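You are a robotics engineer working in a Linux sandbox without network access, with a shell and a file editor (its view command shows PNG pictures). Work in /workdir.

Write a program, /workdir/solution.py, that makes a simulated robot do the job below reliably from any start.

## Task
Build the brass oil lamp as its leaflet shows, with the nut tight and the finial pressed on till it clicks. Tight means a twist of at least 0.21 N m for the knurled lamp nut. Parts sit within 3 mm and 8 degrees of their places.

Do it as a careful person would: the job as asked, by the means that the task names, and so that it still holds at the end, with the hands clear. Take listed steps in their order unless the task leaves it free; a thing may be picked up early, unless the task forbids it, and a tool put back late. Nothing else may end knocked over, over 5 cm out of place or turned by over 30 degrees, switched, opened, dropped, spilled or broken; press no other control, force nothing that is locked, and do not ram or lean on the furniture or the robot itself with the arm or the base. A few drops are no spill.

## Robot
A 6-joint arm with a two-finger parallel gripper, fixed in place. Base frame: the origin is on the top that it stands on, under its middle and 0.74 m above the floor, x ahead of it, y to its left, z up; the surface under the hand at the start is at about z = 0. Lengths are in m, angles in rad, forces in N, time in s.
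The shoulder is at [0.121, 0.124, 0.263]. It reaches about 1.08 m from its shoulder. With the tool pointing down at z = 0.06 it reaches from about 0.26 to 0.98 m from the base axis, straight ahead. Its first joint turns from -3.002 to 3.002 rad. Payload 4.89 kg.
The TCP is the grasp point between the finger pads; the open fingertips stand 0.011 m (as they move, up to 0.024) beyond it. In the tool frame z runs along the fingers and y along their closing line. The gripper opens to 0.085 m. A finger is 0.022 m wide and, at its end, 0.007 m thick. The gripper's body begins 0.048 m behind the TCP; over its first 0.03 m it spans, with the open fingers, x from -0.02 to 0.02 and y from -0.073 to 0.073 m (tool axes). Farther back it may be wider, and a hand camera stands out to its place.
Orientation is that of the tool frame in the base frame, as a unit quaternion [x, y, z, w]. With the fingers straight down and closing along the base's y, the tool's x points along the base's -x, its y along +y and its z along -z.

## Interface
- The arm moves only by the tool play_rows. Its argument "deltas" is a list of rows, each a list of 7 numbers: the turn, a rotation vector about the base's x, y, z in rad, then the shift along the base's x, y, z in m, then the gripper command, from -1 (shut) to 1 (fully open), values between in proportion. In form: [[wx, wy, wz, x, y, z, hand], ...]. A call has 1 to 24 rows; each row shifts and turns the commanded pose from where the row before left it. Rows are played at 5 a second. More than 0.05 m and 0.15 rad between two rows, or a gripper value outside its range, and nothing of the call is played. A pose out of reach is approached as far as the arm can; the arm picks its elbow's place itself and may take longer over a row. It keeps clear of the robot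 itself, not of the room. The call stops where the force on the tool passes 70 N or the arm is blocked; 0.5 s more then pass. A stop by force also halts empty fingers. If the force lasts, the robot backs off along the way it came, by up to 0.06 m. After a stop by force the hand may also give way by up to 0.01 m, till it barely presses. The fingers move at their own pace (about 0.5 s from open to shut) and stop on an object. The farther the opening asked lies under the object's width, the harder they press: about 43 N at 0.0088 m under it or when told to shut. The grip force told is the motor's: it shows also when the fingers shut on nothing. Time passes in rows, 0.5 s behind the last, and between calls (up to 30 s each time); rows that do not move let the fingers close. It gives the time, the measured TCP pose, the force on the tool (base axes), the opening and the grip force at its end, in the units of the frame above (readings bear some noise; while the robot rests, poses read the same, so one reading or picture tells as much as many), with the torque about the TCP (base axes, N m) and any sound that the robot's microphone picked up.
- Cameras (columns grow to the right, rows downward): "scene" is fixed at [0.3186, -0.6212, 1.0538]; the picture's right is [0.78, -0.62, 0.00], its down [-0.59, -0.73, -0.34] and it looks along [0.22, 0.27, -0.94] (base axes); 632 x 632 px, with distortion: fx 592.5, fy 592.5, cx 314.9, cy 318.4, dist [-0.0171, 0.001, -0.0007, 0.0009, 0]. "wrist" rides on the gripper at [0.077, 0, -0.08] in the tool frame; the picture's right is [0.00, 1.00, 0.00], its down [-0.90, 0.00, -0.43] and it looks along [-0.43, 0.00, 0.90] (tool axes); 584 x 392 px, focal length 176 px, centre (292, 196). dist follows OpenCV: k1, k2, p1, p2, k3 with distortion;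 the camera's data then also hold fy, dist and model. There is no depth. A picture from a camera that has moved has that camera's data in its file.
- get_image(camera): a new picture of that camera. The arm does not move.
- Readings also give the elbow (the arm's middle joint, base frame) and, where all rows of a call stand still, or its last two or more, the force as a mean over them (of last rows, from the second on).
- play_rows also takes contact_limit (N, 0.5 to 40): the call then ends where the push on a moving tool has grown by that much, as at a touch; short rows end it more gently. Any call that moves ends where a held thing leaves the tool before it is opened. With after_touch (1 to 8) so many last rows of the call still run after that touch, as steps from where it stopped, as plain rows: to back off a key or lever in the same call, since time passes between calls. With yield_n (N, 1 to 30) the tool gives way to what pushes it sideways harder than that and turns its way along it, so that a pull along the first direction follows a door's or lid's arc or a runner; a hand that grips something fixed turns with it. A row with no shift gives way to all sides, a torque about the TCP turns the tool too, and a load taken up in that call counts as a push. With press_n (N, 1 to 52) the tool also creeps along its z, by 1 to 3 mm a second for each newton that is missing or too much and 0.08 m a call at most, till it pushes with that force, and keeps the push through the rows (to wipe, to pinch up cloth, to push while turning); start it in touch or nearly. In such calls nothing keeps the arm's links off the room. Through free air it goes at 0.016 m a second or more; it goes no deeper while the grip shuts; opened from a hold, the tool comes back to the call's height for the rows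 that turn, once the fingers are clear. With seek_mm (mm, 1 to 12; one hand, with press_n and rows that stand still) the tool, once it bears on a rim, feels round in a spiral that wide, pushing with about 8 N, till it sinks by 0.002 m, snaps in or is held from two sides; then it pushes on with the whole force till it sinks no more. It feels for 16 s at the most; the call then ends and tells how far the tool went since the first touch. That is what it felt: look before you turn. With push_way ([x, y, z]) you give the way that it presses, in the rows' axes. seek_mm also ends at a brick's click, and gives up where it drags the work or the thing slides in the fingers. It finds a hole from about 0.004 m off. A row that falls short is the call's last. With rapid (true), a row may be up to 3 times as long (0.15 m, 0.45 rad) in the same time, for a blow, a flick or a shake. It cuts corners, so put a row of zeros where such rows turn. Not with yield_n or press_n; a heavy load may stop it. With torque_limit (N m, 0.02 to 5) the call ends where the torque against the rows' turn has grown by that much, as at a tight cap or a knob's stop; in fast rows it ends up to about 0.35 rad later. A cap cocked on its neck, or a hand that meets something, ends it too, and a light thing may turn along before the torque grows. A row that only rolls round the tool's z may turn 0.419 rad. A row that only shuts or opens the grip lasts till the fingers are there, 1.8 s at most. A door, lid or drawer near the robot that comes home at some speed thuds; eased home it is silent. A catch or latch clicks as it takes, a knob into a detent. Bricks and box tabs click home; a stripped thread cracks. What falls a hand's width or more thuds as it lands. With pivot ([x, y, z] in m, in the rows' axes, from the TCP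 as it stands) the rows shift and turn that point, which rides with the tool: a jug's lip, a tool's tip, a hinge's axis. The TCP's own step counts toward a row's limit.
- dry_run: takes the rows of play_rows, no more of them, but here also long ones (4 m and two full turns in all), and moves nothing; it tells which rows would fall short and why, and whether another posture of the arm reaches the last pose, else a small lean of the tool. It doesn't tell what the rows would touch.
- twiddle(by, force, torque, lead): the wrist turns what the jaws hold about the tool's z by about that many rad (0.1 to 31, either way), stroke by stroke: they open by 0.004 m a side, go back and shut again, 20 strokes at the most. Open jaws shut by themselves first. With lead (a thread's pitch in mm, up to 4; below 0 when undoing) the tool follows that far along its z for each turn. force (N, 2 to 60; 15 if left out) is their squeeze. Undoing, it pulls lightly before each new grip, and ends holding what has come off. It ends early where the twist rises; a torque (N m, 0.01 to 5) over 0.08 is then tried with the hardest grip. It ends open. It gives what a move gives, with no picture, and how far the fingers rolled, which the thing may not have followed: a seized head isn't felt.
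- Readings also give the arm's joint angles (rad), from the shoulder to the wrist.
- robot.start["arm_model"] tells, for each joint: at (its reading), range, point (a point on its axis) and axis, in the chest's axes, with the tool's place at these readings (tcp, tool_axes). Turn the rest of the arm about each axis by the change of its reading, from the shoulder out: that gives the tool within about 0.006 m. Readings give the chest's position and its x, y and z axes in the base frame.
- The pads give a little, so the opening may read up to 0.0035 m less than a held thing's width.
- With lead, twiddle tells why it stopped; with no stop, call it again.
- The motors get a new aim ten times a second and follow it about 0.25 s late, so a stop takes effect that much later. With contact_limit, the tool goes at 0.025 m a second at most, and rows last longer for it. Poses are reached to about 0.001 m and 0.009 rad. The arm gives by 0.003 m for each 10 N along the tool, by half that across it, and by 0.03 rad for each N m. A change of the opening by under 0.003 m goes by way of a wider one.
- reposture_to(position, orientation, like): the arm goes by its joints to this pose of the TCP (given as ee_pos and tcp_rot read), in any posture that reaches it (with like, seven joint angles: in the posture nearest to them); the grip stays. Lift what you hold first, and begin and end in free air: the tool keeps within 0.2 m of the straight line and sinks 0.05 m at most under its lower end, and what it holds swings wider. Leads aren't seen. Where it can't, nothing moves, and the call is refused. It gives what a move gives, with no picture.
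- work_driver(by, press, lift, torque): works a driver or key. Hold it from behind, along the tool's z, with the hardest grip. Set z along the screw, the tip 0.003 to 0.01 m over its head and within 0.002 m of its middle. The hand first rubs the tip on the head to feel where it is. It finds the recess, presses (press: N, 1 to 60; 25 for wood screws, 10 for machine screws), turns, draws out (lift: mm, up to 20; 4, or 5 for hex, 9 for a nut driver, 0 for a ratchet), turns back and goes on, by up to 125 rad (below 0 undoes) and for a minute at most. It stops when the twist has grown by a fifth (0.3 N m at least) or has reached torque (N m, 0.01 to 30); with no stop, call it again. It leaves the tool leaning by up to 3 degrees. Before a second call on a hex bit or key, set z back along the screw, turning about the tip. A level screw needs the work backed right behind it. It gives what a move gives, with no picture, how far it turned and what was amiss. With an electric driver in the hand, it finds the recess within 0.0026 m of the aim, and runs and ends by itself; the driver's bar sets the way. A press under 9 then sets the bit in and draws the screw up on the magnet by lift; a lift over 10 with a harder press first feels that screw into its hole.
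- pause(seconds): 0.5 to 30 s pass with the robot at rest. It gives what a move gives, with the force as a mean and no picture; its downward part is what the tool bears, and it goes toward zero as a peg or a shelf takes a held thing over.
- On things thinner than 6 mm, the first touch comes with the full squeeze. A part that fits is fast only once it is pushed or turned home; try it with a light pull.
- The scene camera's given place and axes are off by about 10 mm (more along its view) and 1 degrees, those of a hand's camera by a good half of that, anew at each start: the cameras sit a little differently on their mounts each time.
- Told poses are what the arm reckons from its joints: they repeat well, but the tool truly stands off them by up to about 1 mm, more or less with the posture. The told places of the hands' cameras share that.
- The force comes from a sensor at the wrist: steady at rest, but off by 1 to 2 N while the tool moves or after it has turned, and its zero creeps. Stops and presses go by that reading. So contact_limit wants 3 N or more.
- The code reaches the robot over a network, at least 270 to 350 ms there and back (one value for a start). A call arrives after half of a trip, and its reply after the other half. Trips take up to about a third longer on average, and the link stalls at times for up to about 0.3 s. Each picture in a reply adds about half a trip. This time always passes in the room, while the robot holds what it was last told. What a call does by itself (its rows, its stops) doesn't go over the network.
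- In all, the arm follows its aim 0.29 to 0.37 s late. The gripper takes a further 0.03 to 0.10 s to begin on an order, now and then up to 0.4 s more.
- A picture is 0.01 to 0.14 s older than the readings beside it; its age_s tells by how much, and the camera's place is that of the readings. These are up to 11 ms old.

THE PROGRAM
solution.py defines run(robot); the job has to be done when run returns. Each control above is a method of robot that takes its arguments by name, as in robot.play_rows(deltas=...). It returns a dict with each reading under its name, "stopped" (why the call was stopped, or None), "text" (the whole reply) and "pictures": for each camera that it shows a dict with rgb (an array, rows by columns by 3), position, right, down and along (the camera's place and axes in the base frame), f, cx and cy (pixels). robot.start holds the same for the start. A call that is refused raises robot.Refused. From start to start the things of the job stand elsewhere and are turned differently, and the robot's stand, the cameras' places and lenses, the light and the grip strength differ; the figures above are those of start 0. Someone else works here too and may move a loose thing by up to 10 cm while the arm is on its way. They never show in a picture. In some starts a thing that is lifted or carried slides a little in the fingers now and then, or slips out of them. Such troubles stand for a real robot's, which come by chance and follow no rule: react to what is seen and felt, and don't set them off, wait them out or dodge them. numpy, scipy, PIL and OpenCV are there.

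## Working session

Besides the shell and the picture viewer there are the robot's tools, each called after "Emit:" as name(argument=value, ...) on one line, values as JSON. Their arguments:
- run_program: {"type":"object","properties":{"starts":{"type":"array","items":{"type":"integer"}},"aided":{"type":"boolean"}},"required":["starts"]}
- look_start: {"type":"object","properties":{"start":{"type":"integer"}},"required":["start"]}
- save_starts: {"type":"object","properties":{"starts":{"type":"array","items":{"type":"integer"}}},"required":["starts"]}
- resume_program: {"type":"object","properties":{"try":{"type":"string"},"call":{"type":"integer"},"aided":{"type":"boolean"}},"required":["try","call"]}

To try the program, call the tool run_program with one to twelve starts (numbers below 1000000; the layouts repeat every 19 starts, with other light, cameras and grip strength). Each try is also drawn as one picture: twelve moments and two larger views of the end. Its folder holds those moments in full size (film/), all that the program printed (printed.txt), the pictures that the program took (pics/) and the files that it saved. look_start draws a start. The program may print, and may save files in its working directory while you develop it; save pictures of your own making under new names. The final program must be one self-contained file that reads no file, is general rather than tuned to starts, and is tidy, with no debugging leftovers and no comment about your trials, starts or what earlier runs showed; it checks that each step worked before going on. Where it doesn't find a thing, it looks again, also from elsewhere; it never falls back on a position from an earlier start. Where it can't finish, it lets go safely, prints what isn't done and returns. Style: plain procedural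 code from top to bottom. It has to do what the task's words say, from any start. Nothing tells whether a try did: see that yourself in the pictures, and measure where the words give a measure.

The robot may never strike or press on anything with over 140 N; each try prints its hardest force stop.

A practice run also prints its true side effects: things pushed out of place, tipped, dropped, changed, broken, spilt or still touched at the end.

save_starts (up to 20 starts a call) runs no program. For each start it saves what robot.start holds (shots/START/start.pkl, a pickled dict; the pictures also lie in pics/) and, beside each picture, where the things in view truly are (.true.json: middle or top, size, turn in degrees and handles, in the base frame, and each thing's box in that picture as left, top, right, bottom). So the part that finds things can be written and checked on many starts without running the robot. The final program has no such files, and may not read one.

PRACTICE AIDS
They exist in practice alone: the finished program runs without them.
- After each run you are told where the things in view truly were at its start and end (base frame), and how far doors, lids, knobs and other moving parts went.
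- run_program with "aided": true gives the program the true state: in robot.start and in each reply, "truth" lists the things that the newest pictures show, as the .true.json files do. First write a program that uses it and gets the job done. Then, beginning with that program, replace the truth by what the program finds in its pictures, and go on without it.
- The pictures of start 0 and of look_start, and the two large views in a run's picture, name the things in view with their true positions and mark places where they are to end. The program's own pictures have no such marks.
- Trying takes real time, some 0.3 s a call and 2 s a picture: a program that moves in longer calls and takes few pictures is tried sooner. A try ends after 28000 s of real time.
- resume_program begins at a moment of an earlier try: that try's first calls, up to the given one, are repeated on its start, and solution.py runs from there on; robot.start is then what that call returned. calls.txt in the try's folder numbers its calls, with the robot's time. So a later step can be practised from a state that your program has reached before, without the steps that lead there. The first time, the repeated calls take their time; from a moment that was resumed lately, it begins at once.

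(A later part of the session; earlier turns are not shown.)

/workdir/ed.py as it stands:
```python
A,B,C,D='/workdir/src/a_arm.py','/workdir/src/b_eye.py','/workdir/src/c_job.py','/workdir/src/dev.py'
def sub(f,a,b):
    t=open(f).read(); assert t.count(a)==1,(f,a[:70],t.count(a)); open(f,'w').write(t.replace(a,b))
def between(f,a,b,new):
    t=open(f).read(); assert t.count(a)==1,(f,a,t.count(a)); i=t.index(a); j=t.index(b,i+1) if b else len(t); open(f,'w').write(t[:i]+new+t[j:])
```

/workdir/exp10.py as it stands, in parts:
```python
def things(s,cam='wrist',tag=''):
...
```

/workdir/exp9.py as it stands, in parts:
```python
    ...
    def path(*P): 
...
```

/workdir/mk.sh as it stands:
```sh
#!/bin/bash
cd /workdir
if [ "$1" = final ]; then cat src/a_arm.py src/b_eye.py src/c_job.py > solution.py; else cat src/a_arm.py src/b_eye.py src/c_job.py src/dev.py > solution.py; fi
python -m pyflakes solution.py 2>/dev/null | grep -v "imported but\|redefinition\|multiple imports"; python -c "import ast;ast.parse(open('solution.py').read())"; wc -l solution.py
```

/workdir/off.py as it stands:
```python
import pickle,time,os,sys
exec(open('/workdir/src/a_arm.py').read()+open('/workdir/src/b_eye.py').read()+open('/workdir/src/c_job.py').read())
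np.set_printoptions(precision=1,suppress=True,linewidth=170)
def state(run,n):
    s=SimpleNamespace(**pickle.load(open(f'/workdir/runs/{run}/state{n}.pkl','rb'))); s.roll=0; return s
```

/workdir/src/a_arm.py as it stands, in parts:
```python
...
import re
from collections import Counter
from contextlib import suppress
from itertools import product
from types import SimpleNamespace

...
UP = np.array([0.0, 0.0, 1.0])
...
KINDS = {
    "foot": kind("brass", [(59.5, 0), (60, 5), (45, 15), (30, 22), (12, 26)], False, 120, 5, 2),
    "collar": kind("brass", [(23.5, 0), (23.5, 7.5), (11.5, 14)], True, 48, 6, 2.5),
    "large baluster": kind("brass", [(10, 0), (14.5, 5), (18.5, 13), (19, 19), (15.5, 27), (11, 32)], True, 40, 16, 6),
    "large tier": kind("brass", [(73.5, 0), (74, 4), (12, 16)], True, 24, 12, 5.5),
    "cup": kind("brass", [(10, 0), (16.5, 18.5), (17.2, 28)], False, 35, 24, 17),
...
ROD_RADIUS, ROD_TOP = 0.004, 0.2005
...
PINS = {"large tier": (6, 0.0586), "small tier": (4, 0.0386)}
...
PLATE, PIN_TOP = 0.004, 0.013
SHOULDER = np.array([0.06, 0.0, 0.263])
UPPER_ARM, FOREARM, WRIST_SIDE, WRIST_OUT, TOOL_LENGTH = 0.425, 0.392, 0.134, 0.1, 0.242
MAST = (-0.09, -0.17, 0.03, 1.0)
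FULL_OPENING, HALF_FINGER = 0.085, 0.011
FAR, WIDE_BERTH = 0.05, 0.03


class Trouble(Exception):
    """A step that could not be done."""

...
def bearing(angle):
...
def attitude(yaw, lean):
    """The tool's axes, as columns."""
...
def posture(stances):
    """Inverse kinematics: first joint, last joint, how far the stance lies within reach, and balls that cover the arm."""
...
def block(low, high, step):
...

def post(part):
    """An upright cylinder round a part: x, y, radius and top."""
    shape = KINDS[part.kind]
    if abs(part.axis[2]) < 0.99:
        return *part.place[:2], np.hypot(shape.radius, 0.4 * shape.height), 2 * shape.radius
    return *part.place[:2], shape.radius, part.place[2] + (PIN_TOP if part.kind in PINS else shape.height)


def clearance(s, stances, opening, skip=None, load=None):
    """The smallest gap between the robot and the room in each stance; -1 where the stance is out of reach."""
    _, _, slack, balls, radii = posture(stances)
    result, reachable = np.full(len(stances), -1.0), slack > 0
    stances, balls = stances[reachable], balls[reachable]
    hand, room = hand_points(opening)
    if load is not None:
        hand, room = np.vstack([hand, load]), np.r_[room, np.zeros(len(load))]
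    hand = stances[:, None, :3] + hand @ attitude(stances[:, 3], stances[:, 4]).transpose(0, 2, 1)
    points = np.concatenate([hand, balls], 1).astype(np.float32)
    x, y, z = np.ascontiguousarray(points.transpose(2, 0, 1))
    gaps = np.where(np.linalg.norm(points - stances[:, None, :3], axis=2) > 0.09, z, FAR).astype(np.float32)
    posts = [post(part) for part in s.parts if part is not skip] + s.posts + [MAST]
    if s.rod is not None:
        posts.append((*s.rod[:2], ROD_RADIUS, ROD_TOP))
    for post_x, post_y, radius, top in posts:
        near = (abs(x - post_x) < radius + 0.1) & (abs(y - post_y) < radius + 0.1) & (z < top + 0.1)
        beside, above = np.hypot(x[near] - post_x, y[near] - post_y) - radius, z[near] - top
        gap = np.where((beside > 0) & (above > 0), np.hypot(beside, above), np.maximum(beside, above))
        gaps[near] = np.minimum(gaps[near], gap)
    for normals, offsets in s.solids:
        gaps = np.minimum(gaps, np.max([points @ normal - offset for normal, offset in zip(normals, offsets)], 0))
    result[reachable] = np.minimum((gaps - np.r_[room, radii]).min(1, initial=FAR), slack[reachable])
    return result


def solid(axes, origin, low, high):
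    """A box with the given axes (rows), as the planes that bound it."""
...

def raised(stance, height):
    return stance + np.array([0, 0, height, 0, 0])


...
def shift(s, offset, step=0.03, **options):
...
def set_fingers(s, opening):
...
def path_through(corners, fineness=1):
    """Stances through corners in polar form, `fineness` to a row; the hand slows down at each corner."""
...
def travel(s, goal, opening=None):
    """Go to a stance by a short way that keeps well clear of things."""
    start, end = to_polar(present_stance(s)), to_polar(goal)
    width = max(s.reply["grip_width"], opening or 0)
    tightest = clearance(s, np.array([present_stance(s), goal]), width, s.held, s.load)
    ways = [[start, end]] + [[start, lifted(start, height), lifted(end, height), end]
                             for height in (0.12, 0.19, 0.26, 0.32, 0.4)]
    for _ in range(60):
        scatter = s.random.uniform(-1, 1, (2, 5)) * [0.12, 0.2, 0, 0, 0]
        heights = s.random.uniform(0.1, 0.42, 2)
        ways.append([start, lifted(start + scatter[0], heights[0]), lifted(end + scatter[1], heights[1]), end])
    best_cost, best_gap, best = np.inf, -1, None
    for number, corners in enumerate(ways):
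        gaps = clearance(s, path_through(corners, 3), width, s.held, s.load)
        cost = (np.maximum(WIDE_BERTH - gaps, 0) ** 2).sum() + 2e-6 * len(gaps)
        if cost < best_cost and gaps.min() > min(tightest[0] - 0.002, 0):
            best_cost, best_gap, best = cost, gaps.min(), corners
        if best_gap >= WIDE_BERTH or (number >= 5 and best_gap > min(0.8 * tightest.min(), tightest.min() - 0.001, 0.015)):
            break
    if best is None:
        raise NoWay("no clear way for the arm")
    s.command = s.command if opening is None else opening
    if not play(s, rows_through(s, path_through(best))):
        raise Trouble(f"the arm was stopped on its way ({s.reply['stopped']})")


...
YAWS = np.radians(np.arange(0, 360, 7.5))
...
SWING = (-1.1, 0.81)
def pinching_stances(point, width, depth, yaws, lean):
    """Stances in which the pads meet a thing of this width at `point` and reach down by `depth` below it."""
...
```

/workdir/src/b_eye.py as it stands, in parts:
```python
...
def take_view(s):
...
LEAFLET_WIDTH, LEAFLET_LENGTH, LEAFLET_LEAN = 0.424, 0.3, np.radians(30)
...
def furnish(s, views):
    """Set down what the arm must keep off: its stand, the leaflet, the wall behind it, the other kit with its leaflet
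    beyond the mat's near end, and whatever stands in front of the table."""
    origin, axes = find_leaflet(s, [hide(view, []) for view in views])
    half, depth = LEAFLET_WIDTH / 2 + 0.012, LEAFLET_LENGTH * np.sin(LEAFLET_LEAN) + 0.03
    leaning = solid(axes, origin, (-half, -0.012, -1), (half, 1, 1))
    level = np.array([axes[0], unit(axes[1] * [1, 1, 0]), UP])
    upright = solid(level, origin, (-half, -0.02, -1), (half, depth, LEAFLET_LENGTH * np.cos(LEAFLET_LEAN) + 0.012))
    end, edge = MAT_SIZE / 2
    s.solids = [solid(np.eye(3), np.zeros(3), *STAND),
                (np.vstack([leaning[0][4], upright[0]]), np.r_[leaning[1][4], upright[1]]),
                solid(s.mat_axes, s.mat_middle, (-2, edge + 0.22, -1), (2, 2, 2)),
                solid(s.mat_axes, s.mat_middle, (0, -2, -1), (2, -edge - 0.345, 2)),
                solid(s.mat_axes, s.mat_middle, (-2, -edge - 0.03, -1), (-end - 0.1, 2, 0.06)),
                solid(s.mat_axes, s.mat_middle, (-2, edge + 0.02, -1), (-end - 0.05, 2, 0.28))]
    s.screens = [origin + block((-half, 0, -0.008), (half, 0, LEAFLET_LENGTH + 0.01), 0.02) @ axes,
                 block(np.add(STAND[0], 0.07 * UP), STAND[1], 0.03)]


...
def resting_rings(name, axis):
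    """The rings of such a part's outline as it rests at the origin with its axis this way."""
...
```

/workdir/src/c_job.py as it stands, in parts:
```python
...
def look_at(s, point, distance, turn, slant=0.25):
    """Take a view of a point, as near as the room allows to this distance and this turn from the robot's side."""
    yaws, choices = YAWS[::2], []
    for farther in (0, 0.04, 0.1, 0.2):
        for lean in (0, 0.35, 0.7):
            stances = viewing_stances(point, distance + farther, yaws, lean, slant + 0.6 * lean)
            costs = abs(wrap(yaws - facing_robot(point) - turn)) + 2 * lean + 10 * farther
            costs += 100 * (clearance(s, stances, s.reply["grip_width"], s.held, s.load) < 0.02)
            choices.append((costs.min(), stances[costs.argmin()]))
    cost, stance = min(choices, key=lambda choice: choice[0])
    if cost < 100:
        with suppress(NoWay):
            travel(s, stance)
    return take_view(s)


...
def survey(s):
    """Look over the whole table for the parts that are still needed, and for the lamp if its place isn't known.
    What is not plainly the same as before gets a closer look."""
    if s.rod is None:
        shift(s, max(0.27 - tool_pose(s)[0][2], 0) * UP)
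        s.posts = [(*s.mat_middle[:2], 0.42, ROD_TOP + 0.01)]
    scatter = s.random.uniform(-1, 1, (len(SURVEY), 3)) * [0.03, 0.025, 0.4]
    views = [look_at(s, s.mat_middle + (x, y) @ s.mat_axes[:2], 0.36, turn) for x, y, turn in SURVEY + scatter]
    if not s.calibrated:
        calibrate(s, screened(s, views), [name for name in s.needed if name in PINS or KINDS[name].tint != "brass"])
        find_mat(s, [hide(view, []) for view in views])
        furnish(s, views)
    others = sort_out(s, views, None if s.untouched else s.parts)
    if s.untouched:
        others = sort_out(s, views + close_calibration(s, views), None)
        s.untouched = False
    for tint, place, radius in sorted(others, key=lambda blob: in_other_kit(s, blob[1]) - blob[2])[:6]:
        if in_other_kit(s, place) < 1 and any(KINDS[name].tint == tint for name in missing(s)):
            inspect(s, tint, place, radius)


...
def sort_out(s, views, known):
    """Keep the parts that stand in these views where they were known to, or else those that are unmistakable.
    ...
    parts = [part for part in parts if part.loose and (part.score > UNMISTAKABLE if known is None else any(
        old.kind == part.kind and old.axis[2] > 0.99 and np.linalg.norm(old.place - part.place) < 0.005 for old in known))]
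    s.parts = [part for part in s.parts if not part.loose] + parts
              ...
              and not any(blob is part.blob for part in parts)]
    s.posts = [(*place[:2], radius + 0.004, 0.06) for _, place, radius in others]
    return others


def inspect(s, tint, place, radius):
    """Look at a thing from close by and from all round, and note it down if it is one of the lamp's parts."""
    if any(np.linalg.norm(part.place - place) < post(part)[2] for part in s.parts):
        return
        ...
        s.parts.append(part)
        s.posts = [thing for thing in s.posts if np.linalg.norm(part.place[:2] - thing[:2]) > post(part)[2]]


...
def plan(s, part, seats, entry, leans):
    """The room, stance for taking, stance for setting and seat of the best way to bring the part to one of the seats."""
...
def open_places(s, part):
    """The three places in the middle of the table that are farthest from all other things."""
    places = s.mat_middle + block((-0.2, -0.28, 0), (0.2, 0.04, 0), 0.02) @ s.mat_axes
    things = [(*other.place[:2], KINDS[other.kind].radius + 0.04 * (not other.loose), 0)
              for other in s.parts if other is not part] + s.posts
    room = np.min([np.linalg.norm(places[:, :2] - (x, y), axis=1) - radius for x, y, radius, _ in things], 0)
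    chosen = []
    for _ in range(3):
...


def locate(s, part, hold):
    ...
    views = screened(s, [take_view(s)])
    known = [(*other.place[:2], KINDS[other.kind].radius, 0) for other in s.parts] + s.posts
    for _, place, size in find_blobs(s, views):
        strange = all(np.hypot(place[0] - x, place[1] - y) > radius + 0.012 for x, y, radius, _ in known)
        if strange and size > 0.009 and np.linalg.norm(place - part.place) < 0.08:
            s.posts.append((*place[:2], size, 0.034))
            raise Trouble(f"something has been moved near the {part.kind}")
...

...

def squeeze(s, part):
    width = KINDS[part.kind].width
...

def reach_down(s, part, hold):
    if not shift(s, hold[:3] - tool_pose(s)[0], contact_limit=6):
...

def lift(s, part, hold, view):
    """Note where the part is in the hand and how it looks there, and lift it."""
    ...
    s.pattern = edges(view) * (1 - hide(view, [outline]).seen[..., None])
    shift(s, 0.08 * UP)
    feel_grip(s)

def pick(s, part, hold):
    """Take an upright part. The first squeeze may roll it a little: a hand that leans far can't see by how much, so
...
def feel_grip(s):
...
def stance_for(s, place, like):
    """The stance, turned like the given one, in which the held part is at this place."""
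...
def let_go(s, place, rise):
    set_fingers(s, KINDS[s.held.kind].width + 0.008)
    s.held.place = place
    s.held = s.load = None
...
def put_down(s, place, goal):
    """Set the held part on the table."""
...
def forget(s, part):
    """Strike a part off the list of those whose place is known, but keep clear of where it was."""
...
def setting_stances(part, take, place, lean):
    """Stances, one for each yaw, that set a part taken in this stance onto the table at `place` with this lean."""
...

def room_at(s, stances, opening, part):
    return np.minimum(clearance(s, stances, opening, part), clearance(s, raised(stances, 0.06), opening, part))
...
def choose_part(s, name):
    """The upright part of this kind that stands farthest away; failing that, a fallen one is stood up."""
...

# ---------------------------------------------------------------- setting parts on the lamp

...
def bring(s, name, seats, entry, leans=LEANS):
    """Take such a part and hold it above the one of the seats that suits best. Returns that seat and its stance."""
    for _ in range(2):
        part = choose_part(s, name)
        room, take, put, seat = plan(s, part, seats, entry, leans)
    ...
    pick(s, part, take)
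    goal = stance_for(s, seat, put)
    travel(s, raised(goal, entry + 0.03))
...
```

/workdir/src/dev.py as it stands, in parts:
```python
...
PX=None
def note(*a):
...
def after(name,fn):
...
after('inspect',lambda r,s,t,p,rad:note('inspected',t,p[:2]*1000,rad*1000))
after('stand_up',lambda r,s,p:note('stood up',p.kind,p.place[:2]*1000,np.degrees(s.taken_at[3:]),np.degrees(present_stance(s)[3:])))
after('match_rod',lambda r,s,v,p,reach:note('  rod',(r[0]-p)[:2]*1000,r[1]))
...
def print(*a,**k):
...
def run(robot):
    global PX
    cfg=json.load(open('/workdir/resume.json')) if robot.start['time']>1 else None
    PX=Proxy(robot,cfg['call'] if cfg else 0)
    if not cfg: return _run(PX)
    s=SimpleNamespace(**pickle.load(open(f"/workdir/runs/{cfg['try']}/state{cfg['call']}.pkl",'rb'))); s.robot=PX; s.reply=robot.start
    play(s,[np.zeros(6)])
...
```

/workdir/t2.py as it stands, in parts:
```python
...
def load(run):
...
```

View /workdir/v/a.png

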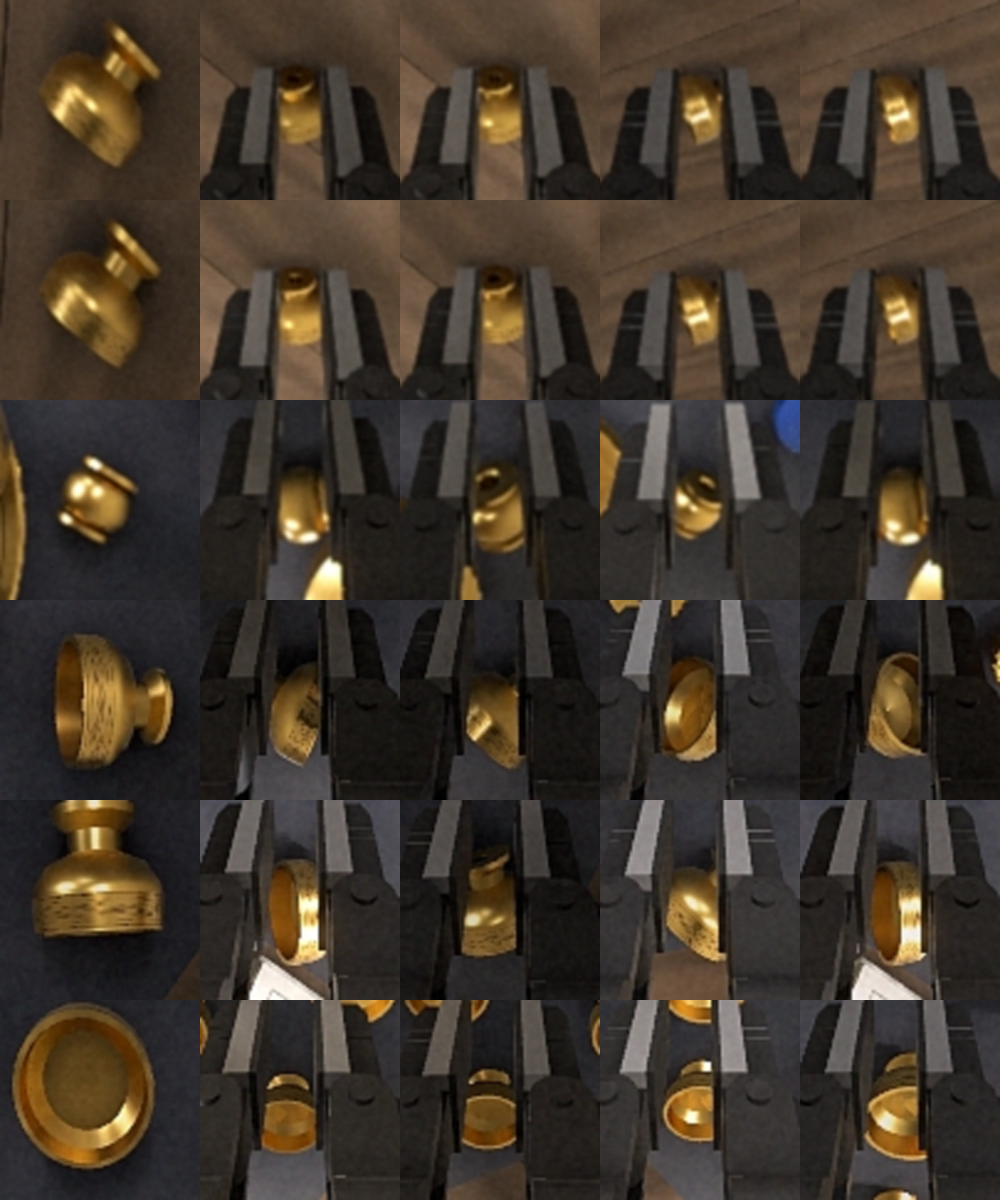

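```bash
cd /workdir && python - <<'E'
from ed import *
sub(A,"from collections import Counter\n","from collections import Counter, namedtuple\n")
sub(A,"from itertools import product\n","")
sub(A,'''MAST = (-0.09, -0.17, 0.03, 1.0)
FULL_OPENING, HALF_FINGER = 0.085, 0.011
FAR, WIDE_BERTH = 0.05, 0.03
''','''FULL_OPENING, HALF_FINGER = 0.085, 0.011
FAR, WIDE_BERTH, TIGHTEST = 0.05, 0.03, -0.004

Post = namedtuple("Post", "x y radius top bottom", defaults=[-1.0])
MAST = Post(-0.09, -0.17, 0.03, 1.0)
''')
between(A,"def post(part):","def clearance(",'''def upright(part):
    return part.axis[2] > 0.99


def post(part):
    """An upright cylinder round a part."""
    shape, (x, y, z) = KINDS[part.kind], part.place
    if abs(part.axis[2]) < 0.99:
        return Post(x, y, np.hypot(shape.radius, 0.4 * shape.height), z + 2 * shape.radius)
    if part.kind in PINS and not part.loose:
        return Post(x, y, shape.radius, z + PIN_TOP, z)
    return Post(x, y, shape.radius, z + shape.height, z if part.kind == "cup" and not part.loose else -1.0)


''')
sub(A,'''        posts.append((*s.rod[:2], ROD_RADIUS, ROD_TOP))
    for post_x, post_y, radius, top in posts:''','''        posts.append(Post(*s.rod[:2], ROD_RADIUS, ROD_TOP))
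    for post_x, post_y, radius, top, bottom in posts:''')
sub(A,"- radius, z[near] - top\n","- radius, np.maximum(z[near] - top, bottom - z[near])\n")
sub(A,'''    """Go to a stance by a short way that keeps well clear of things."""''','''    """Go to a stance by a short way that keeps well clear of things; a part is carried no higher than need be."""''')
sub(A,'''        gaps = clearance(s, path_through(corners, 3), width, s.held, s.load)
        cost = (np.maximum(WIDE_BERTH - gaps, 0) ** 2).sum() + 2e-6 * len(gaps)
        if cost < best_cost and gaps.min() > min(tightest[0] - 0.002, 0):
''','''        path = path_through(corners, 3)
        gaps = clearance(s, path, width, s.held, s.load)
        cost = (np.maximum(WIDE_BERTH - gaps, 0) ** 2 + 2e-6 + 1e-4 * path[:, 2] ** 2 * (s.held is not None)).sum()
        if cost < best_cost and gaps.min() > min(tightest[0] - 0.002, max(tightest[1], TIGHTEST) - 0.002, 0):
''')
sub(B,"    half, depth = LEAFLET_WIDTH / 2 + 0.012,","    half, depth = LEAFLET_WIDTH / 2 + 0.004,")
sub(B,"block((-half, 0, -0.008), (half, 0, LEAFLET_LENGTH + 0.01), 0.02)","block((-half - 0.008, 0, -0.008), (half + 0.008, 0, LEAFLET_LENGTH + 0.01), 0.02)")
sub(B,'''    upright = solid(level,''','''    behind = solid(level,''')
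sub(B,"(np.vstack([leaning[0][4], upright[0]]), np.r_[leaning[1][4], upright[1]])","(np.vstack([leaning[0][4], behind[0]]), np.r_[leaning[1][4], behind[1]])")
sub(C,"clearance(s, stances, s.reply[\"grip_width\"], s.held, s.load) < 0.02)","clearance(s, stances, FULL_OPENING) < 0.02)")
sub(C,"            travel(s, stance)\n","            travel(s, stance, FULL_OPENING)\n")
sub(C,"s.posts = [(*s.mat_middle[:2], 0.42, ROD_TOP + 0.01)]","s.posts = [Post(*s.mat_middle[:2], 0.42, ROD_TOP + 0.01)]")
sub(C,"old.axis[2] > 0.99 and","upright(old) and")
sub(C,"s.posts = [(*place[:2], radius + 0.004, 0.06) for","s.posts = [Post(*place[:2], radius + 0.004, 0.05) for")
sub(C,"< post(part)[2] for part in s.parts):","< post(part).radius for part in s.parts if part.loose):")
sub(C,"thing[:2]) > post(part)[2]]","thing[:2]) > post(part).radius]")
sub(C,'''    things = [(*other.place[:2], KINDS[other.kind].radius + 0.04 * (not other.loose), 0)
              for other in s.parts if other is not part] + s.posts
    room = np.min([np.linalg.norm(places[:, :2] - (x, y), axis=1) - radius for x, y, radius, _ in things], 0)
''','''    things = [post(other) for other in s.parts if other is not part] + s.posts + [Post(*s.rod[:2], 0.11, ROD_TOP)]
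    room = np.min([np.linalg.norm(places[:, :2] - thing[:2], axis=1) - thing.radius for thing in things], 0)
''')
sub(C,'''    known = [(*other.place[:2], KINDS[other.kind].radius, 0) for other in s.parts] + s.posts
''','''    known = [post(other) for other in s.parts] + s.posts
''')
sub(C,"all(np.hypot(place[0] - x, place[1] - y) > radius + 0.012 for x, y, radius, _ in known)","all(np.linalg.norm(place[:2] - thing[:2]) > thing.radius + 0.012 for thing in known)")
sub(C,"s.posts.append((*place[:2], size, 0.034))","s.posts.append(Post(*place[:2], size, 0.034))")
between(C,"def squeeze(s, part):","def reach_down(",'''def squeeze(s, part, leeway=0.0055):
    width = KINDS[part.kind].width
    set_fingers(s, width + 0.003)
    set_fingers(s, 0)
    if abs(s.reply["grip_width"] - width + 0.001) > leeway or s.reply["grip_width"] < 0.01:
        raise Trouble(f"the fingers did not close on the {part.kind}")


''')
sub(C,"def lift(s, part, hold, view):","def lift(s, part, hold, view, way_out=UP):")
sub(C,"    shift(s, 0.08 * UP)\n    feel_grip(s)","    shift(s, 0.08 * way_out)\n    feel_grip(s)")
between(C,"def room_at(","# ---------------------------------------------------------------- setting parts",'''def room_at(s, stances, ways_out, opening, part):
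    """The room in each stance and on the way out from there."""
    rooms = clearance(s, stances, opening, part)
    for distance in (0.02, 0.04, 0.06):
        free = rooms > TIGHTEST
        rooms[free] = np.minimum(rooms[free], clearance(s, moved(stances, distance * ways_out)[free], opening, part))
    return rooms


def pinches(s, part, opening):
    """Ways to take a part however it lies, the best first: the stance, the way out, and the swing about the fingers'
    closing line that brings the part upright, as far as that goes."""
    shape, ways = KINDS[part.kind], []
    tilt, yaws = np.arccos(part.axis[2]), np.arctan2(part.axis[1], part.axis[0]) + YAWS
    waist = resting_rings(part.kind, part.axis)[0].mean(0) + shape.waist * part.axis
    waist[2] = max(waist[2], 0.007)
    depth = waist[2] - shape.tips if upright(part) else min(waist[2] - 0.003, 0.012)
    askew = 0.5 * np.sin(tilt) * (abs(np.sin(YAWS)) + abs(np.sin(2 * YAWS)))
    for lean in np.arange(*SWING, 0.1):
        takes = pinching_stances(part.place + waist, shape.width, depth, yaws, lean)
        for ways_out in (np.tile(UP, (len(yaws), 1)), -attitude(yaws, takes[:, 4])[..., 2]):
            rooms = room_at(s, takes, ways_out, opening, part)
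            for k in np.flatnonzero(rooms > TIGHTEST):
                swing = min(tilt, 1.85) * np.sign(np.cos(YAWS[k])) * (askew[k] < 0.01)
                for swing in {0, swing * (SWING[0] <= lean - swing <= SWING[1])}:
                    worth = 500 * min(rooms[k], 0.005) + abs(swing) - 0.3 * abs(2 * lean - swing) - askew[k]
                    ways.append((worth + s.random.uniform(0, 0.1), takes[k], ways_out[k], swing))
    return [way[1:] for way in sorted(ways, key=lambda way: -way[0])]


def set_out(s, part):
    """Take a part that has fallen over or has no room round it, and set it down in the open, upright if that can be."""
    shape, places = KINDS[part.kind], open_places(s, part)
    opening = shape.width + 0.01 if upright(part) else np.hypot(shape.width, 0.8 * shape.height) + 0.01
    for take, way_out, swing in pinches(s, part, opening)[:100]:
        puts = np.vstack([setting_stances(part, take, place, take[4] - swing) for place in places])
        rooms = np.minimum(room_at(s, puts, UP, opening, part), 0.004) - 0.0002 * abs(posture(puts)[1] - s.roll)
        if rooms.max() > 0.002:
            break
    else:
        raise Trouble(f"there is no room to take the {part.kind}")
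    travel(s, moved(take, 0.06 * way_out), opening)
    try:
        reach_down(s, part, take)
        squeeze(s, part, 0.016)
    except Trouble:
        set_fingers(s, opening)
        shift(s, 0.06 * way_out)
        raise
    lift(s, part, take, take_view(s), way_out)
    put_down(s, places[rooms.argmax() // len(YAWS)], puts[rooms.argmax()])


def choose_way(s, name, seats, entry, leans):
    """Plan for the upright part of this kind that stands farthest away. One that can't be taken as it is gets set out."""
    for _ in range(5):
        parts = [part for part in s.parts if part.loose and part.kind == name]
        if not parts:
            raise Trouble(f"no {name} was found")
        s.chosen = max(parts, key=lambda part: 10 * upright(part) + np.linalg.norm(part.place - SHOULDER))
        if upright(s.chosen):
            room, take, put, seat = plan(s, s.chosen, seats, entry, leans)
            if room > 0.001:
                return take, put, seat
        elif name in PINS:
            raise Trouble(f"the {name} lies upside down")
        set_out(s, s.chosen)
        forget(s, s.chosen)
        s.chosen = None
        survey(s)
    raise Trouble(f"the {name} can't be taken upright")


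''')
between(C,"    for _ in range(2):\n        part = choose_part(s, name)","    goal = stance_for(s, seat, put)",'''    take, put, seat = choose_way(s, name, seats, entry, leans)
    pick(s, s.chosen, take)
''')
sub(A,'''def raised(stance, height):
    return stance + np.array([0, 0, height, 0, 0])
''','''def moved(stances, offsets):
    return stances + offsets @ np.eye(3, 5)


def raised(stances, height):
    return moved(stances, height * UP)
''')
sub(C,'''    set_fingers(s, KINDS[s.held.kind].width + 0.008)
    s.held.place''','''    set_fingers(s, max(KINDS[s.held.kind].width, s.width) + 0.008)
    s.held.place''')
sub(D,"after('stand_up',lambda r,s,p:note('stood up'","after('set_out',lambda r,s,p:note('set out'")
sub(D,"""state{cfg['call']}.pkl",'rb'))); s.robot=PX; s.reply=robot.start""","""state{cfg.get('state',cfg['call'])}.pkl",'rb'))); s.robot=PX; s.reply=robot.start
    s.posts=[Post(*p) for p in s.posts]; s.command=s.reply['grip_width']
    if cfg.get('leaflet'): s.solids[1][1][[1,4]]-=.008""")
E
grep -n "product" src/*.py; ./mk.sh && python undef.py
cat > t1.py <<'E'
exec(open('/workdir/off.py').read())
s=state('020_start6',222); s.posts=[Post(*p) for p in s.posts]; s.solids[1][1][[1,4]]-=.008
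p=max([q for q in s.parts if q.loose and q.kind=='cup'],key=lambda q:np.linalg.norm(q.place-SHOULDER))
def show(s,p,op):
    t=time.time(); W=pinches(s,p,op); print(len(W),round(time.time()-t,1))
    for take,out,sw in W[:4]: print(take[:3]*1000,np.degrees(take[3:]),out,np.degrees(sw),room_at(s,take[None],out,op,p)*1000)
show(s,p,.045)
s=state('020_start3',381); s.posts=[Post(*p) for p in s.posts]
p=[q for q in s.parts if q.kind=='small baluster'][0]; p.place=np.array([.3345,-.479,0]); p.axis=bearing(np.radians(270.))
show(s,p,.044)
p.place=s.rod+np.array([.075,0,0]); show(s,p,.044)
p.place=s.rod+np.array([-.075,0,0]); show(s,p,.044)
p.place=s.rod+np.array([0,.075,0]); show(s,p,.044)
p.place=s.rod+np.array([0,-.075,0]); show(s,p,.044)
p.place=s.rod+np.array([-.2,0,0]); show(s,p,.044)
E
python t1.py
```

```text
1499 solution.py
unused os
unused traceback
long lines [658, 775, 1015, 1240, 1443, 1447, 1452, 1467, 1474, 1493]
20 0.5
[ 999.1 -243.3   42. ] [232.5  40.1] [0. 0. 1.] 0.0 [-0.6]
[ 999.1 -243.3   42. ] [ 52.5 -40.1] [-0.4 -0.5  0.8] 0.0 [-0.6]
[ 999.1 -243.3   42. ] [232.5  40.1] [-0.4 -0.5  0.8] 0.0 [-0.6]
[ 999.1 -243.3   42. ] [ 52.5 -40.1] [0. 0. 1.] 0.0 [-0.6]
297 1.7
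[ 341.5 -479.    29.5] [-0.  22.9] [ 0.4 -0.   0.9] 0.0 [9.4]
[ 339.5 -478.3   29.3] [ 7.5 17.2] [0.3 0.  1. ] 0.0 [9.1]
[ 341.5 -479.    29.5] [180.  -22.9] [ 0.4 -0.   0.9] 0.0 [9.4]
[ 342.8 -479.    29.5] [180.  -28.6] [ 0.5 -0.   0.9] 0.0 [12.]
59 1.3
[ 333.5 -521.1   29.5] [180.  -22.9] [ 0.4 -0.   0.9] 0.0 [5.4]
[ 333.5 -521.1   29.5] [-0.  22.9] [ 0.4 -0.   0.9] 0.0 [5.4]
[ 334.8 -521.1   29.5] [-0.  28.6] [ 0.5 -0.   0.9] 0.0 [6.7]
[ 334.8 -521.1   29.5] [180.  -28.6] [ 0.5 -0.   0.9] 0.0 [6.7]
51 1.1
[ 168.2 -522.2   29.5] [  7.5 -28.6] [-0.5 -0.1  0.9] 0.0 [3.5]
[ 168.2 -522.2   29.5] [187.5  28.6] [-0.5 -0.1  0.9] 0.0 [3.5]
[ 168.2 -521.1   29.5] [ -0.  -28.6] [-0.5  0.   0.9] 0.0 [3.1]
[ 168.2 -521.1   29.5] [180.   28.6] [-0.5  0.   0.9] 0.0 [3.1]
48 1.3
[ 251.5 -439.1   29.5] [90.  22.9] [0.  0.4 0.9] 0.0 [5.3]
[ 251.5 -437.8   29.5] [90.  28.6] [0.  0.5 0.9] 0.0 [6.7]
[ 252.6 -437.8   29.5] [262.5 -28.6] [0.1 0.5 0.9] 0.0 [3.5]
[ 250.4 -437.8   29.5] [97.5 28.6] [-0.1  0.5  0.9] 0.0 [3.5]
63 1.4
[ 251.5 -603.1   29.5] [ 90.  -22.9] [-0.  -0.4  0.9] 0.0 [5.3]
[ 251.5 -604.4   29.5] [ 90.  -28.6] [-0.  -0.5  0.9] 0.0 [6.1]
[ 251.5 -605.5   27.7] [ 90.  -45.8] [-0.  -0.7  0.7] -90.0 [-0.2]
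[ 251.5 -605.8   26.6] [ 90.  -51.6] [-0.  -0.8  0.6] -90.0 [-0.2]
939 1.8
[  51.5 -530.8   26.6] [ 90.  -51.6] [0. 0. 1.] -90.0 [30.1]
[  51.5 -530.5   27.7] [ 90.  -45.8] [-0.  -0.7  0.7] -90.0 [30.2]
[  51.5 -530.8   26.6] [ 90.  -51.6] [-0.  -0.8  0.6] -90.0 [30.1]
[  51.5 -530.5   27.7] [ 90.  -45.8] [0. 0. 1.] -90.0 [30.2]
```

```bash
cd /workdir && python - <<'E'
from ed import *
sub(D,"""    cfg=json.load(open('/workdir/resume.json')) if robot.start['time']>1 else None
""","""    def when(c): return [d['r']['time'] for d in map(json.loads,open(f"/workdir/runs/{c['try']}/log.jsonl")) if d['n']<=c['call'] and 'time' in d['r']][-1]
    cfg=min(json.load(open('/workdir/resume.json')),key=lambda c:abs(when(c)-robot.start['time'])) if robot.start['time']>1 else None
""")
E
./mk.sh; echo '[{"try":"020_start3","call":441,"state":381,"steps":1,"leaflet":1},{"try":"020_start6","call":222,"steps":1,"leaflet":1}]' > resume.json; sed -n '439,443p' runs/020_start3/calls.txt | cut -c1-150; python lg.py 020_start3 439 443 | cut -c1-150
```

```text
1500 solution.py
439 930.3 s play_rows
440 932.3 s play_rows
441 932.6 s get_image
442 943.0 s play_rows
443 943.3 s get_image
439 930.3 [100.8, -97.1, 89.2, 24]  p [388.2, -491.2, 189.8] F [-0.5, 1.3, -0.6] w 12.2  
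440 932.3 [0.0, 0.0, -130.7, 5]  p [388.2, -492.1, 59.1] F [-0.1, 1.0, -0.2] w 12.2  
441 pic small baluster:look_at<inspect<survey<recover []
442 943.0 [-107.8, -29.0, 200.7, 9]  p [280.2, -520.8, 260.7] F [-0.2, 1.5, -1.0] w 12.2  
443 pic small baluster:look_at<measure_rod<recover []
```

Emit:
resume_program(try="020_start3", call=441, aided=true)

```text
start 3: the program crashed; ended at 934 s after 1 calls; force stops 0; side effects: none; picture: runs/021_start3/film.png
truly, at the start (base frame, m): lamp foot middle [0.252, -0.52, 0.1], turned -90.0 degrees; wide brass collar middle [0.072, -0.649, 0.007], turned 85.0 degrees; large baluster middle [0.242, -0.726, 0.016], turned 91.0 degrees; large lamp tier middle [0.225, -0.25, 0.008], turned 9.0 degrees; oil cup middle [0.111, -0.418, 0.014], turned 29.0 degrees; oil cup middle [0.403, -0.679, 0.014], turned 44.0 degrees; oil cup middle [0.323, -0.944, 0.014], turned -150.0 degrees; oil cup middle [0.102, -0.778, 0.014], turned 37.0 degrees; oil cup middle [0.207, -0.648, 0.014], turned 95.0 degrees; oil cup middle [0.085, -0.862, 0.014], turned 71.0 degrees; red enamel bead middle [0.095, -0.34, 0.009], turned -89.0 degrees; small baluster middle [0.353, -0.533, 0.012], turned -14.0 degrees; small lamp tier middle [0.46, -0.205, 0.008], turned 122.0 degrees; oil cup middle [0.315, -0.771, 0.014], turned 170.0 degrees; oil cup middle [0.37, -0.84, 0.014], turned -152.0 degrees; oil cup middle [0.361, -0.609, 0.014], turned -111.0 degrees
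truly, at the end (base frame, m): lamp foot middle [0.252, -0.52, 0.1], turned -90.0 degrees; large lamp tier middle [0.252, -0.52, 0.08], turned 75.0 degrees; oil cup middle [0.111, -0.418, 0.014], turned 29.0 degrees; oil cup middle [0.309, -0.536, 0.09], turned 5.0 degrees; oil cup middle [0.332, -0.977, 0.015], turned 155.0 degrees; oil cup middle [0.266, -0.578, 0.09], turned 30.0 degrees; oil cup middle [0.207, -0.648, 0.014], turned 95.0 degrees; oil cup middle [0.194, -0.503, 0.09], turned 104.0 degrees; red enamel bead middle [0.252, -0.52, 0.097], turned -15.0 degrees; small baluster middle [0.335, -0.478, 0.013], turned -169.0 degrees; small lamp tier middle [0.46, -0.205, 0.008], turned 122.0 degrees; oil cup middle [0.209, -0.561, 0.09], turned 158.0 degrees; oil cup middle [0.237, -0.462, 0.09], turned -147.0 degrees; oil cup middle [0.361, -0.609, 0.014], turned -111.0 degrees; oil cup middle [0.294, -0.478, 0.09], turned -55.0 degrees; green enamel bead middle [0.152, -0.643, 0.009], turned 176.0 degrees
Traceback (most recent call last):
  File "solution.py", line 1499, in run
    for name in ORDER[len(ORDER)-len(s.needed):][:cfg.get('steps',99)]: add_part(s,name)
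                                                                        ~~~~~~~~^^^^^^^^
  File "solution.py", line 1482, in add_part
    s.robot.tag=name; save(s); note('==',name,'t',s.reply['time'],'cpu',round(time.process_time())); _add(s,name)
                      ~~~~^^^
  File "solution.py", line 1456, in save
    pickle.dump(st,open(f'state{s.robot.n}.pkl','wb'))
    ~~~~~~~~~~~^^^^^^^^^^^^^^^^^^^^^^^^^^^^^^^^^^^^^^^
_pickle.PicklingError: Can't pickle <class '<run_path>.Post'>: import of module '<run_path>' failed
```

Emit:
resume_program(try="020_start6", call=222, aided=true)

```text
start 6: the program crashed; ended at 455 s after 1 calls; force stops 0; side effects: none; picture: runs/022_start6/film.png
truly, at the start (base frame, m): lamp foot middle [0.567, -0.357, 0.1], turned 92.0 degrees; wide brass collar middle [0.434, -0.267, 0.007], turned 100.0 degrees; large baluster middle [0.606, -0.605, 0.016], turned -128.0 degrees; large lamp tier middle [0.318, -0.157, 0.008], turned -51.0 degrees; oil cup middle [0.752, -0.292, 0.014], turned 157.0 degrees; oil cup middle [0.57, -0.542, 0.014], turned -49.0 degrees; oil cup middle [0.865, -0.303, 0.014], turned 8.0 degrees; oil cup middle [1.045, -0.306, 0.014], turned 94.0 degrees; oil cup middle [0.899, -0.51, 0.014], turned 178.0 degrees; oil cup middle [0.775, -0.47, 0.014], turned -37.0 degrees; red enamel bead middle [0.374, 0.037, 0.009], turned 112.0 degrees; small baluster middle [0.82, -0.343, 0.012], turned 44.0 degrees; small lamp tier middle [0.556, 0.129, 0.008], turned -164.0 degrees; oil cup middle [0.627, -0.205, 0.014], turned 68.0 degrees; oil cup middle [0.716, -0.52, 0.014], turned -8.0 degrees; oil cup middle [1.003, -0.238, 0.014], turned -107.0 degrees
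truly, at the end (base frame, m): lamp foot middle [0.567, -0.357, 0.1], turned 92.0 degrees; large lamp tier middle [0.567, -0.357, 0.08], turned 15.0 degrees; oil cup middle [0.752, -0.292, 0.014], turned 157.0 degrees; oil cup middle [0.57, -0.542, 0.014], turned -49.0 degrees; oil cup middle [0.865, -0.303, 0.014], turned 8.0 degrees; oil cup middle [0.61, -0.315, 0.09], turned 34.0 degrees; oil cup middle [0.552, -0.299, 0.09], turned 171.0 degrees; oil cup middle [0.775, -0.47, 0.014], turned -37.0 degrees; small baluster middle [0.82, -0.343, 0.012], turned 44.0 degrees; small lamp tier middle [0.556, 0.129, 0.008], turned -164.0 degrees; oil cup middle [0.627, -0.205, 0.014], turned 68.0 degrees; oil cup middle [0.716, -0.52, 0.014], turned -8.0 degrees; oil cup middle [1.003, -0.238, 0.014], turned -107.0 degrees; oil cup middle [0.682, -0.279, 0.014], turned -50.0 degrees; green enamel bead middle [0.529, -0.157, 0.009], turned 77.0 degrees; blue enamel canopy middle [0.505, -0.069, 0.007], turned 34.0 degrees
Traceback (most recent call last):
  File "solution.py", line 1499, in run
    for name in ORDER[len(ORDER)-len(s.needed):][:cfg.get('steps',99)]: add_part(s,name)
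                                                                        ~~~~~~~~^^^^^^^^
  File "solution.py", line 1482, in add_part
    s.robot.tag=name; save(s); note('==',name,'t',s.reply['time'],'cpu',round(time.process_time())); _add(s,name)
                      ~~~~^^^
  File "solution.py", line 1456, in save
    pickle.dump(st,open(f'state{s.robot.n}.pkl','wb'))
    ~~~~~~~~~~~^^^^^^^^^^^^^^^^^^^^^^^^^^^^^^^^^^^^^^^
_pickle.PicklingError: Can't pickle <class '<run_path>.Post'>: import of module '<run_path>' failed
```

```bash
cd /workdir && python - <<'E'
from ed import *
sub(D,"    pickle.dump(st,","    st['posts']=[tuple(p) for p in st['posts']]\n    pickle.dump(st,")
E
sed -i "s/s.roll=0; return s/s.roll=0; s.posts=[Post(*p) for p in s.posts]; return s/" off.py; ./mk.sh
```

```text
1501 solution.py
```

Emit:
resume_program(try="020_start3", call=441, aided=true)

```text
start 3: the program ran to its end; ended at 1397 s after 179 calls; force stops 0; side effects: none; picture: runs/023_start3/film.png
truly, at the start (base frame, m): lamp foot middle [0.252, -0.52, 0.1], turned -90.0 degrees; wide brass collar middle [0.072, -0.649, 0.007], turned 85.0 degrees; large baluster middle [0.242, -0.726, 0.016], turned 91.0 degrees; large lamp tier middle [0.225, -0.25, 0.008], turned 9.0 degrees; oil cup middle [0.111, -0.418, 0.014], turned 29.0 degrees; oil cup middle [0.403, -0.679, 0.014], turned 44.0 degrees; oil cup middle [0.323, -0.944, 0.014], turned -150.0 degrees; oil cup middle [0.102, -0.778, 0.014], turned 37.0 degrees; oil cup middle [0.207, -0.648, 0.014], turned 95.0 degrees; oil cup middle [0.085, -0.862, 0.014], turned 71.0 degrees; red enamel bead middle [0.095, -0.34, 0.009], turned -89.0 degrees; small baluster middle [0.353, -0.533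, 0.012], turned -14.0 degrees; small lamp tier middle [0.46, -0.205, 0.008], turned 122.0 degrees; oil cup middle [0.315, -0.771, 0.014], turned 170.0 degrees; oil cup middle [0.37, -0.84, 0.014], turned -152.0 degrees; oil cup middle [0.361, -0.609, 0.014], turned -111.0 degrees
truly, at the end (base frame, m): lamp foot middle [0.252, -0.52, 0.1], turned -90.0 degrees; large lamp tier middle [0.252, -0.52, 0.08], turned 75.0 degrees; oil cup middle [0.111, -0.418, 0.014], turned 29.0 degrees; oil cup middle [0.309, -0.536, 0.09], turned 5.0 degrees; oil cup middle [0.332, -0.977, 0.015], turned 155.0 degrees; oil cup middle [0.266, -0.578, 0.09], turned 30.0 degrees; oil cup middle [0.207, -0.648, 0.014], turned 95.0 degrees; oil cup middle [0.194, -0.503, 0.09], turned 104.0 degrees; red enamel bead middle [0.252, -0.52, 0.097], turned -15.0 degrees; small baluster middle [0.252, -0.521, 0.117], turned -31.0 degrees; small lamp tier middle [0.46, -0.205, 0.008], turned 122.0 degrees; oil cup middle [0.208, -0.561, 0.09], turned 158.0 degrees; oil cup middle [0.237, -0.462, 0.09], turned -147.0 degrees; oil cup middle [0.361, -0.609, 0.014], turned -111.0 degrees; oil cup middle [0.294, -0.478, 0.09], turned -55.0 degrees; green enamel bead middle [0.152, -0.643, 0.009], turned 176.0 degrees
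small baluster: something has been moved near the small baluster
```

Emit:
resume_program(try="020_start6", call=222, aided=true)

```text
start 6: the program ran to its end; ended at 754 s after 105 calls; force stops 0; side effects: none; picture: runs/024_start6/film.png
truly, at the start (base frame, m): lamp foot middle [0.567, -0.357, 0.1], turned 92.0 degrees; wide brass collar middle [0.434, -0.267, 0.007], turned 100.0 degrees; large baluster middle [0.606, -0.605, 0.016], turned -128.0 degrees; large lamp tier middle [0.318, -0.157, 0.008], turned -51.0 degrees; oil cup middle [0.752, -0.292, 0.014], turned 157.0 degrees; oil cup middle [0.57, -0.542, 0.014], turned -49.0 degrees; oil cup middle [0.865, -0.303, 0.014], turned 8.0 degrees; oil cup middle [1.045, -0.306, 0.014], turned 94.0 degrees; oil cup middle [0.899, -0.51, 0.014], turned 178.0 degrees; oil cup middle [0.775, -0.47, 0.014], turned -37.0 degrees; red enamel bead middle [0.374, 0.037, 0.009], turned 112.0 degrees; small baluster middle [0.82, -0.343, 0.012], turned 44.0 degrees; small lamp tier middle [0.556, 0.129, 0.008], turned -164.0 degrees; oil cup middle [0.627, -0.205, 0.014], turned 68.0 degrees; oil cup middle [0.716, -0.52, 0.014], turned -8.0 degrees; oil cup middle [1.003, -0.238, 0.014], turned -107.0 degrees
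truly, at the end (base frame, m): lamp foot middle [0.567, -0.357, 0.1], turned 92.0 degrees; large lamp tier middle [0.567, -0.357, 0.08], turned 14.0 degrees; oil cup middle [0.752, -0.292, 0.014], turned 157.0 degrees; oil cup middle [0.57, -0.542, 0.014], turned -49.0 degrees; oil cup middle [0.51, -0.341, 0.09], turned -59.0 degrees; oil cup middle [0.61, -0.316, 0.09], turned 34.0 degrees; oil cup middle [0.553, -0.299, 0.09], turned 170.0 degrees; oil cup middle [0.775, -0.47, 0.014], turned -37.0 degrees; red enamel bead middle [0.374, 0.037, 0.009], turned 112.0 degrees; small baluster middle [0.82, -0.343, 0.012], turned 44.0 degrees; small lamp tier middle [0.556, 0.129, 0.008], turned -164.0 degrees; oil cup middle [0.627, -0.205, 0.014], turned 68.0 degrees; oil cup middle [0.716, -0.52, 0.014], turned -8.0 degrees; oil cup middle [0.36, -0.328, 0.014], turned -42.0 degrees; oil cup middle [0.682, -0.279, 0.014], turned -50.0 degrees; green enamel bead middle [0.529, -0.157, 0.009], turned 77.0 degrees
cup: the arm does not reach there
cup: the arm does not reach there
```

```bash
cd /workdir; for k in 023_start3 024_start6; do echo == $k; grep -v "push\|offset\|  rod" runs/$k/notes.txt | cut -c1-200 | head -50; done
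```

```text
== 023_start3
442 == small baluster t 934.0 cpu 1
442 plan small baluster [352.03, -534.41] room 5.86 lean 24.0 yaws [330.0, 97.5]
444 PRINT small baluster: something has been moved near the small baluster
472   pose small baluster [332.5, -979.0] [90.0, 255.0] 0.63
472   pose cup [331.5, -980.0] [72.0, 245.16] 0.94
472   pose finial [332.5, -984.0] [90.0, 255.0] 0.69
472 inspected brass [330.0, -984.0] 15.569999694824219
483   pose small baluster [334.0, -479.0] [72.0, 270.0] 0.92
483   pose nut [332.5, -479.5] [49.84, 54.84] 0.78
483   pose finial [334.5, -483.5] [72.0, 270.0] 0.71
483 inspected brass [336.0, -480.0] 12.930000305175781
483 survey [('finial', 0.63)] found 10 of 10 missing []
489 rod at [251.41, -521.1]
496   picked w 23.9 grip [4.8, 0.0, 30.08]
501 set out small baluster [20.0, -716.0] [-0.0, 22.92] [105.0, 22.94]
527   pose small baluster [332.5, -978.5] [90.0, 255.0] 0.6
527   pose cup [331.5, -979.0] [77.16, 245.16] 0.94
527   pose finial [333.0, -984.5] [90.0, 255.0] 0.69
527 inspected brass [330.0, -984.0] 15.649999618530273
539   pose small baluster [17.5, -717.0] [84.84, 15.0] 0.96
539   pose nut [17.0, -716.5] [49.84, 0.0] 0.7
539 inspected brass [16.0, -718.0] 13.890000343322754
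539 survey [] found 10 of 10 missing []
545   picked w 25.5 grip [11.75, -0.0, 27.77]
550 set out small baluster [20.0, -316.0] [15.0, 40.11] [172.49, -44.75]
576   pose small baluster [332.5, -978.5] [90.0, 255.0] 0.61
576   pose cup [331.0, -978.5] [77.16, 249.84] 0.97
576   pose finial [330.0, -983.5] [90.0, 255.0] 0.71
576 inspected brass [330.0, -984.0] 14.930000305175781
587   pose small baluster [14.5, -316.5] [0.0, 0.0] 1.01
587   pose nut [14.5, -315.0] [120.0, 275.16] 0.67
587   pose finial [17.0, -317.5] [114.84, 339.84] 0.61
587 inspected brass [14.0, -320.0] 13.789999961853027
587 survey [] found 10 of 10 missing []
587 plan small baluster [14.5, -316.5] room 5.14 lean 36.0 yaws [337.5, 157.5]
591   located [15.15, -316.49] by [0.65, 0.01] 2
600   located [15.39, -317.44] by [0.25, -0.94] 2
605   picked w 27.4 grip [11.77, 0.0, 29.28]
== 024_start6
223 == cup t 454.7 cpu 1
223 plan cup [1003.92, -237.05] room -3.35 lean 42.0 yaws [232.5, 127.5]
229   picked w 36.1 grip [21.86, -0.0, 38.33]
232 PRINT cup: the arm does not reach there
245 rod at [566.96, -355.92]
245 pins 44.68 0.8799999952316284
245 plan cup [1003.92, -237.05] room -3.35 lean 42.0 yaws [232.5, 120.0]
251   picked w 35.6 grip [21.32, 0.0, 37.58]
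254 PRINT cup: the arm does not reach there
267 rod at [566.76, -356.12]
267 pins 44.38 0.8399999737739563
267 plan cup [1003.92, -237.05] room -3.35 lean 42.0 yaws [232.5, 127.5]
274   picked w 35.6 grip [-21.37, 0.0, 36.27]
279 set out cup [358.29, -325.69] [52.5, -40.11] [112.21, -40.03]
305   pose cup [359.55, -327.6] [0.0, 0.0] 1.3
305 inspected brass [356.92, -324.24] 16.34000015258789
305 survey [('finial', 0.67)] found 15 of 15 missing []
305 plan cup [865.68, -302.27] room 9.03 lean 0.0 yaws [195.0, 127.5]
310   located [865.09, -302.8] by [-0.59, -0.53] 2
316   picked w 35.3 grip [0.54, 0.0, 40.4]
```

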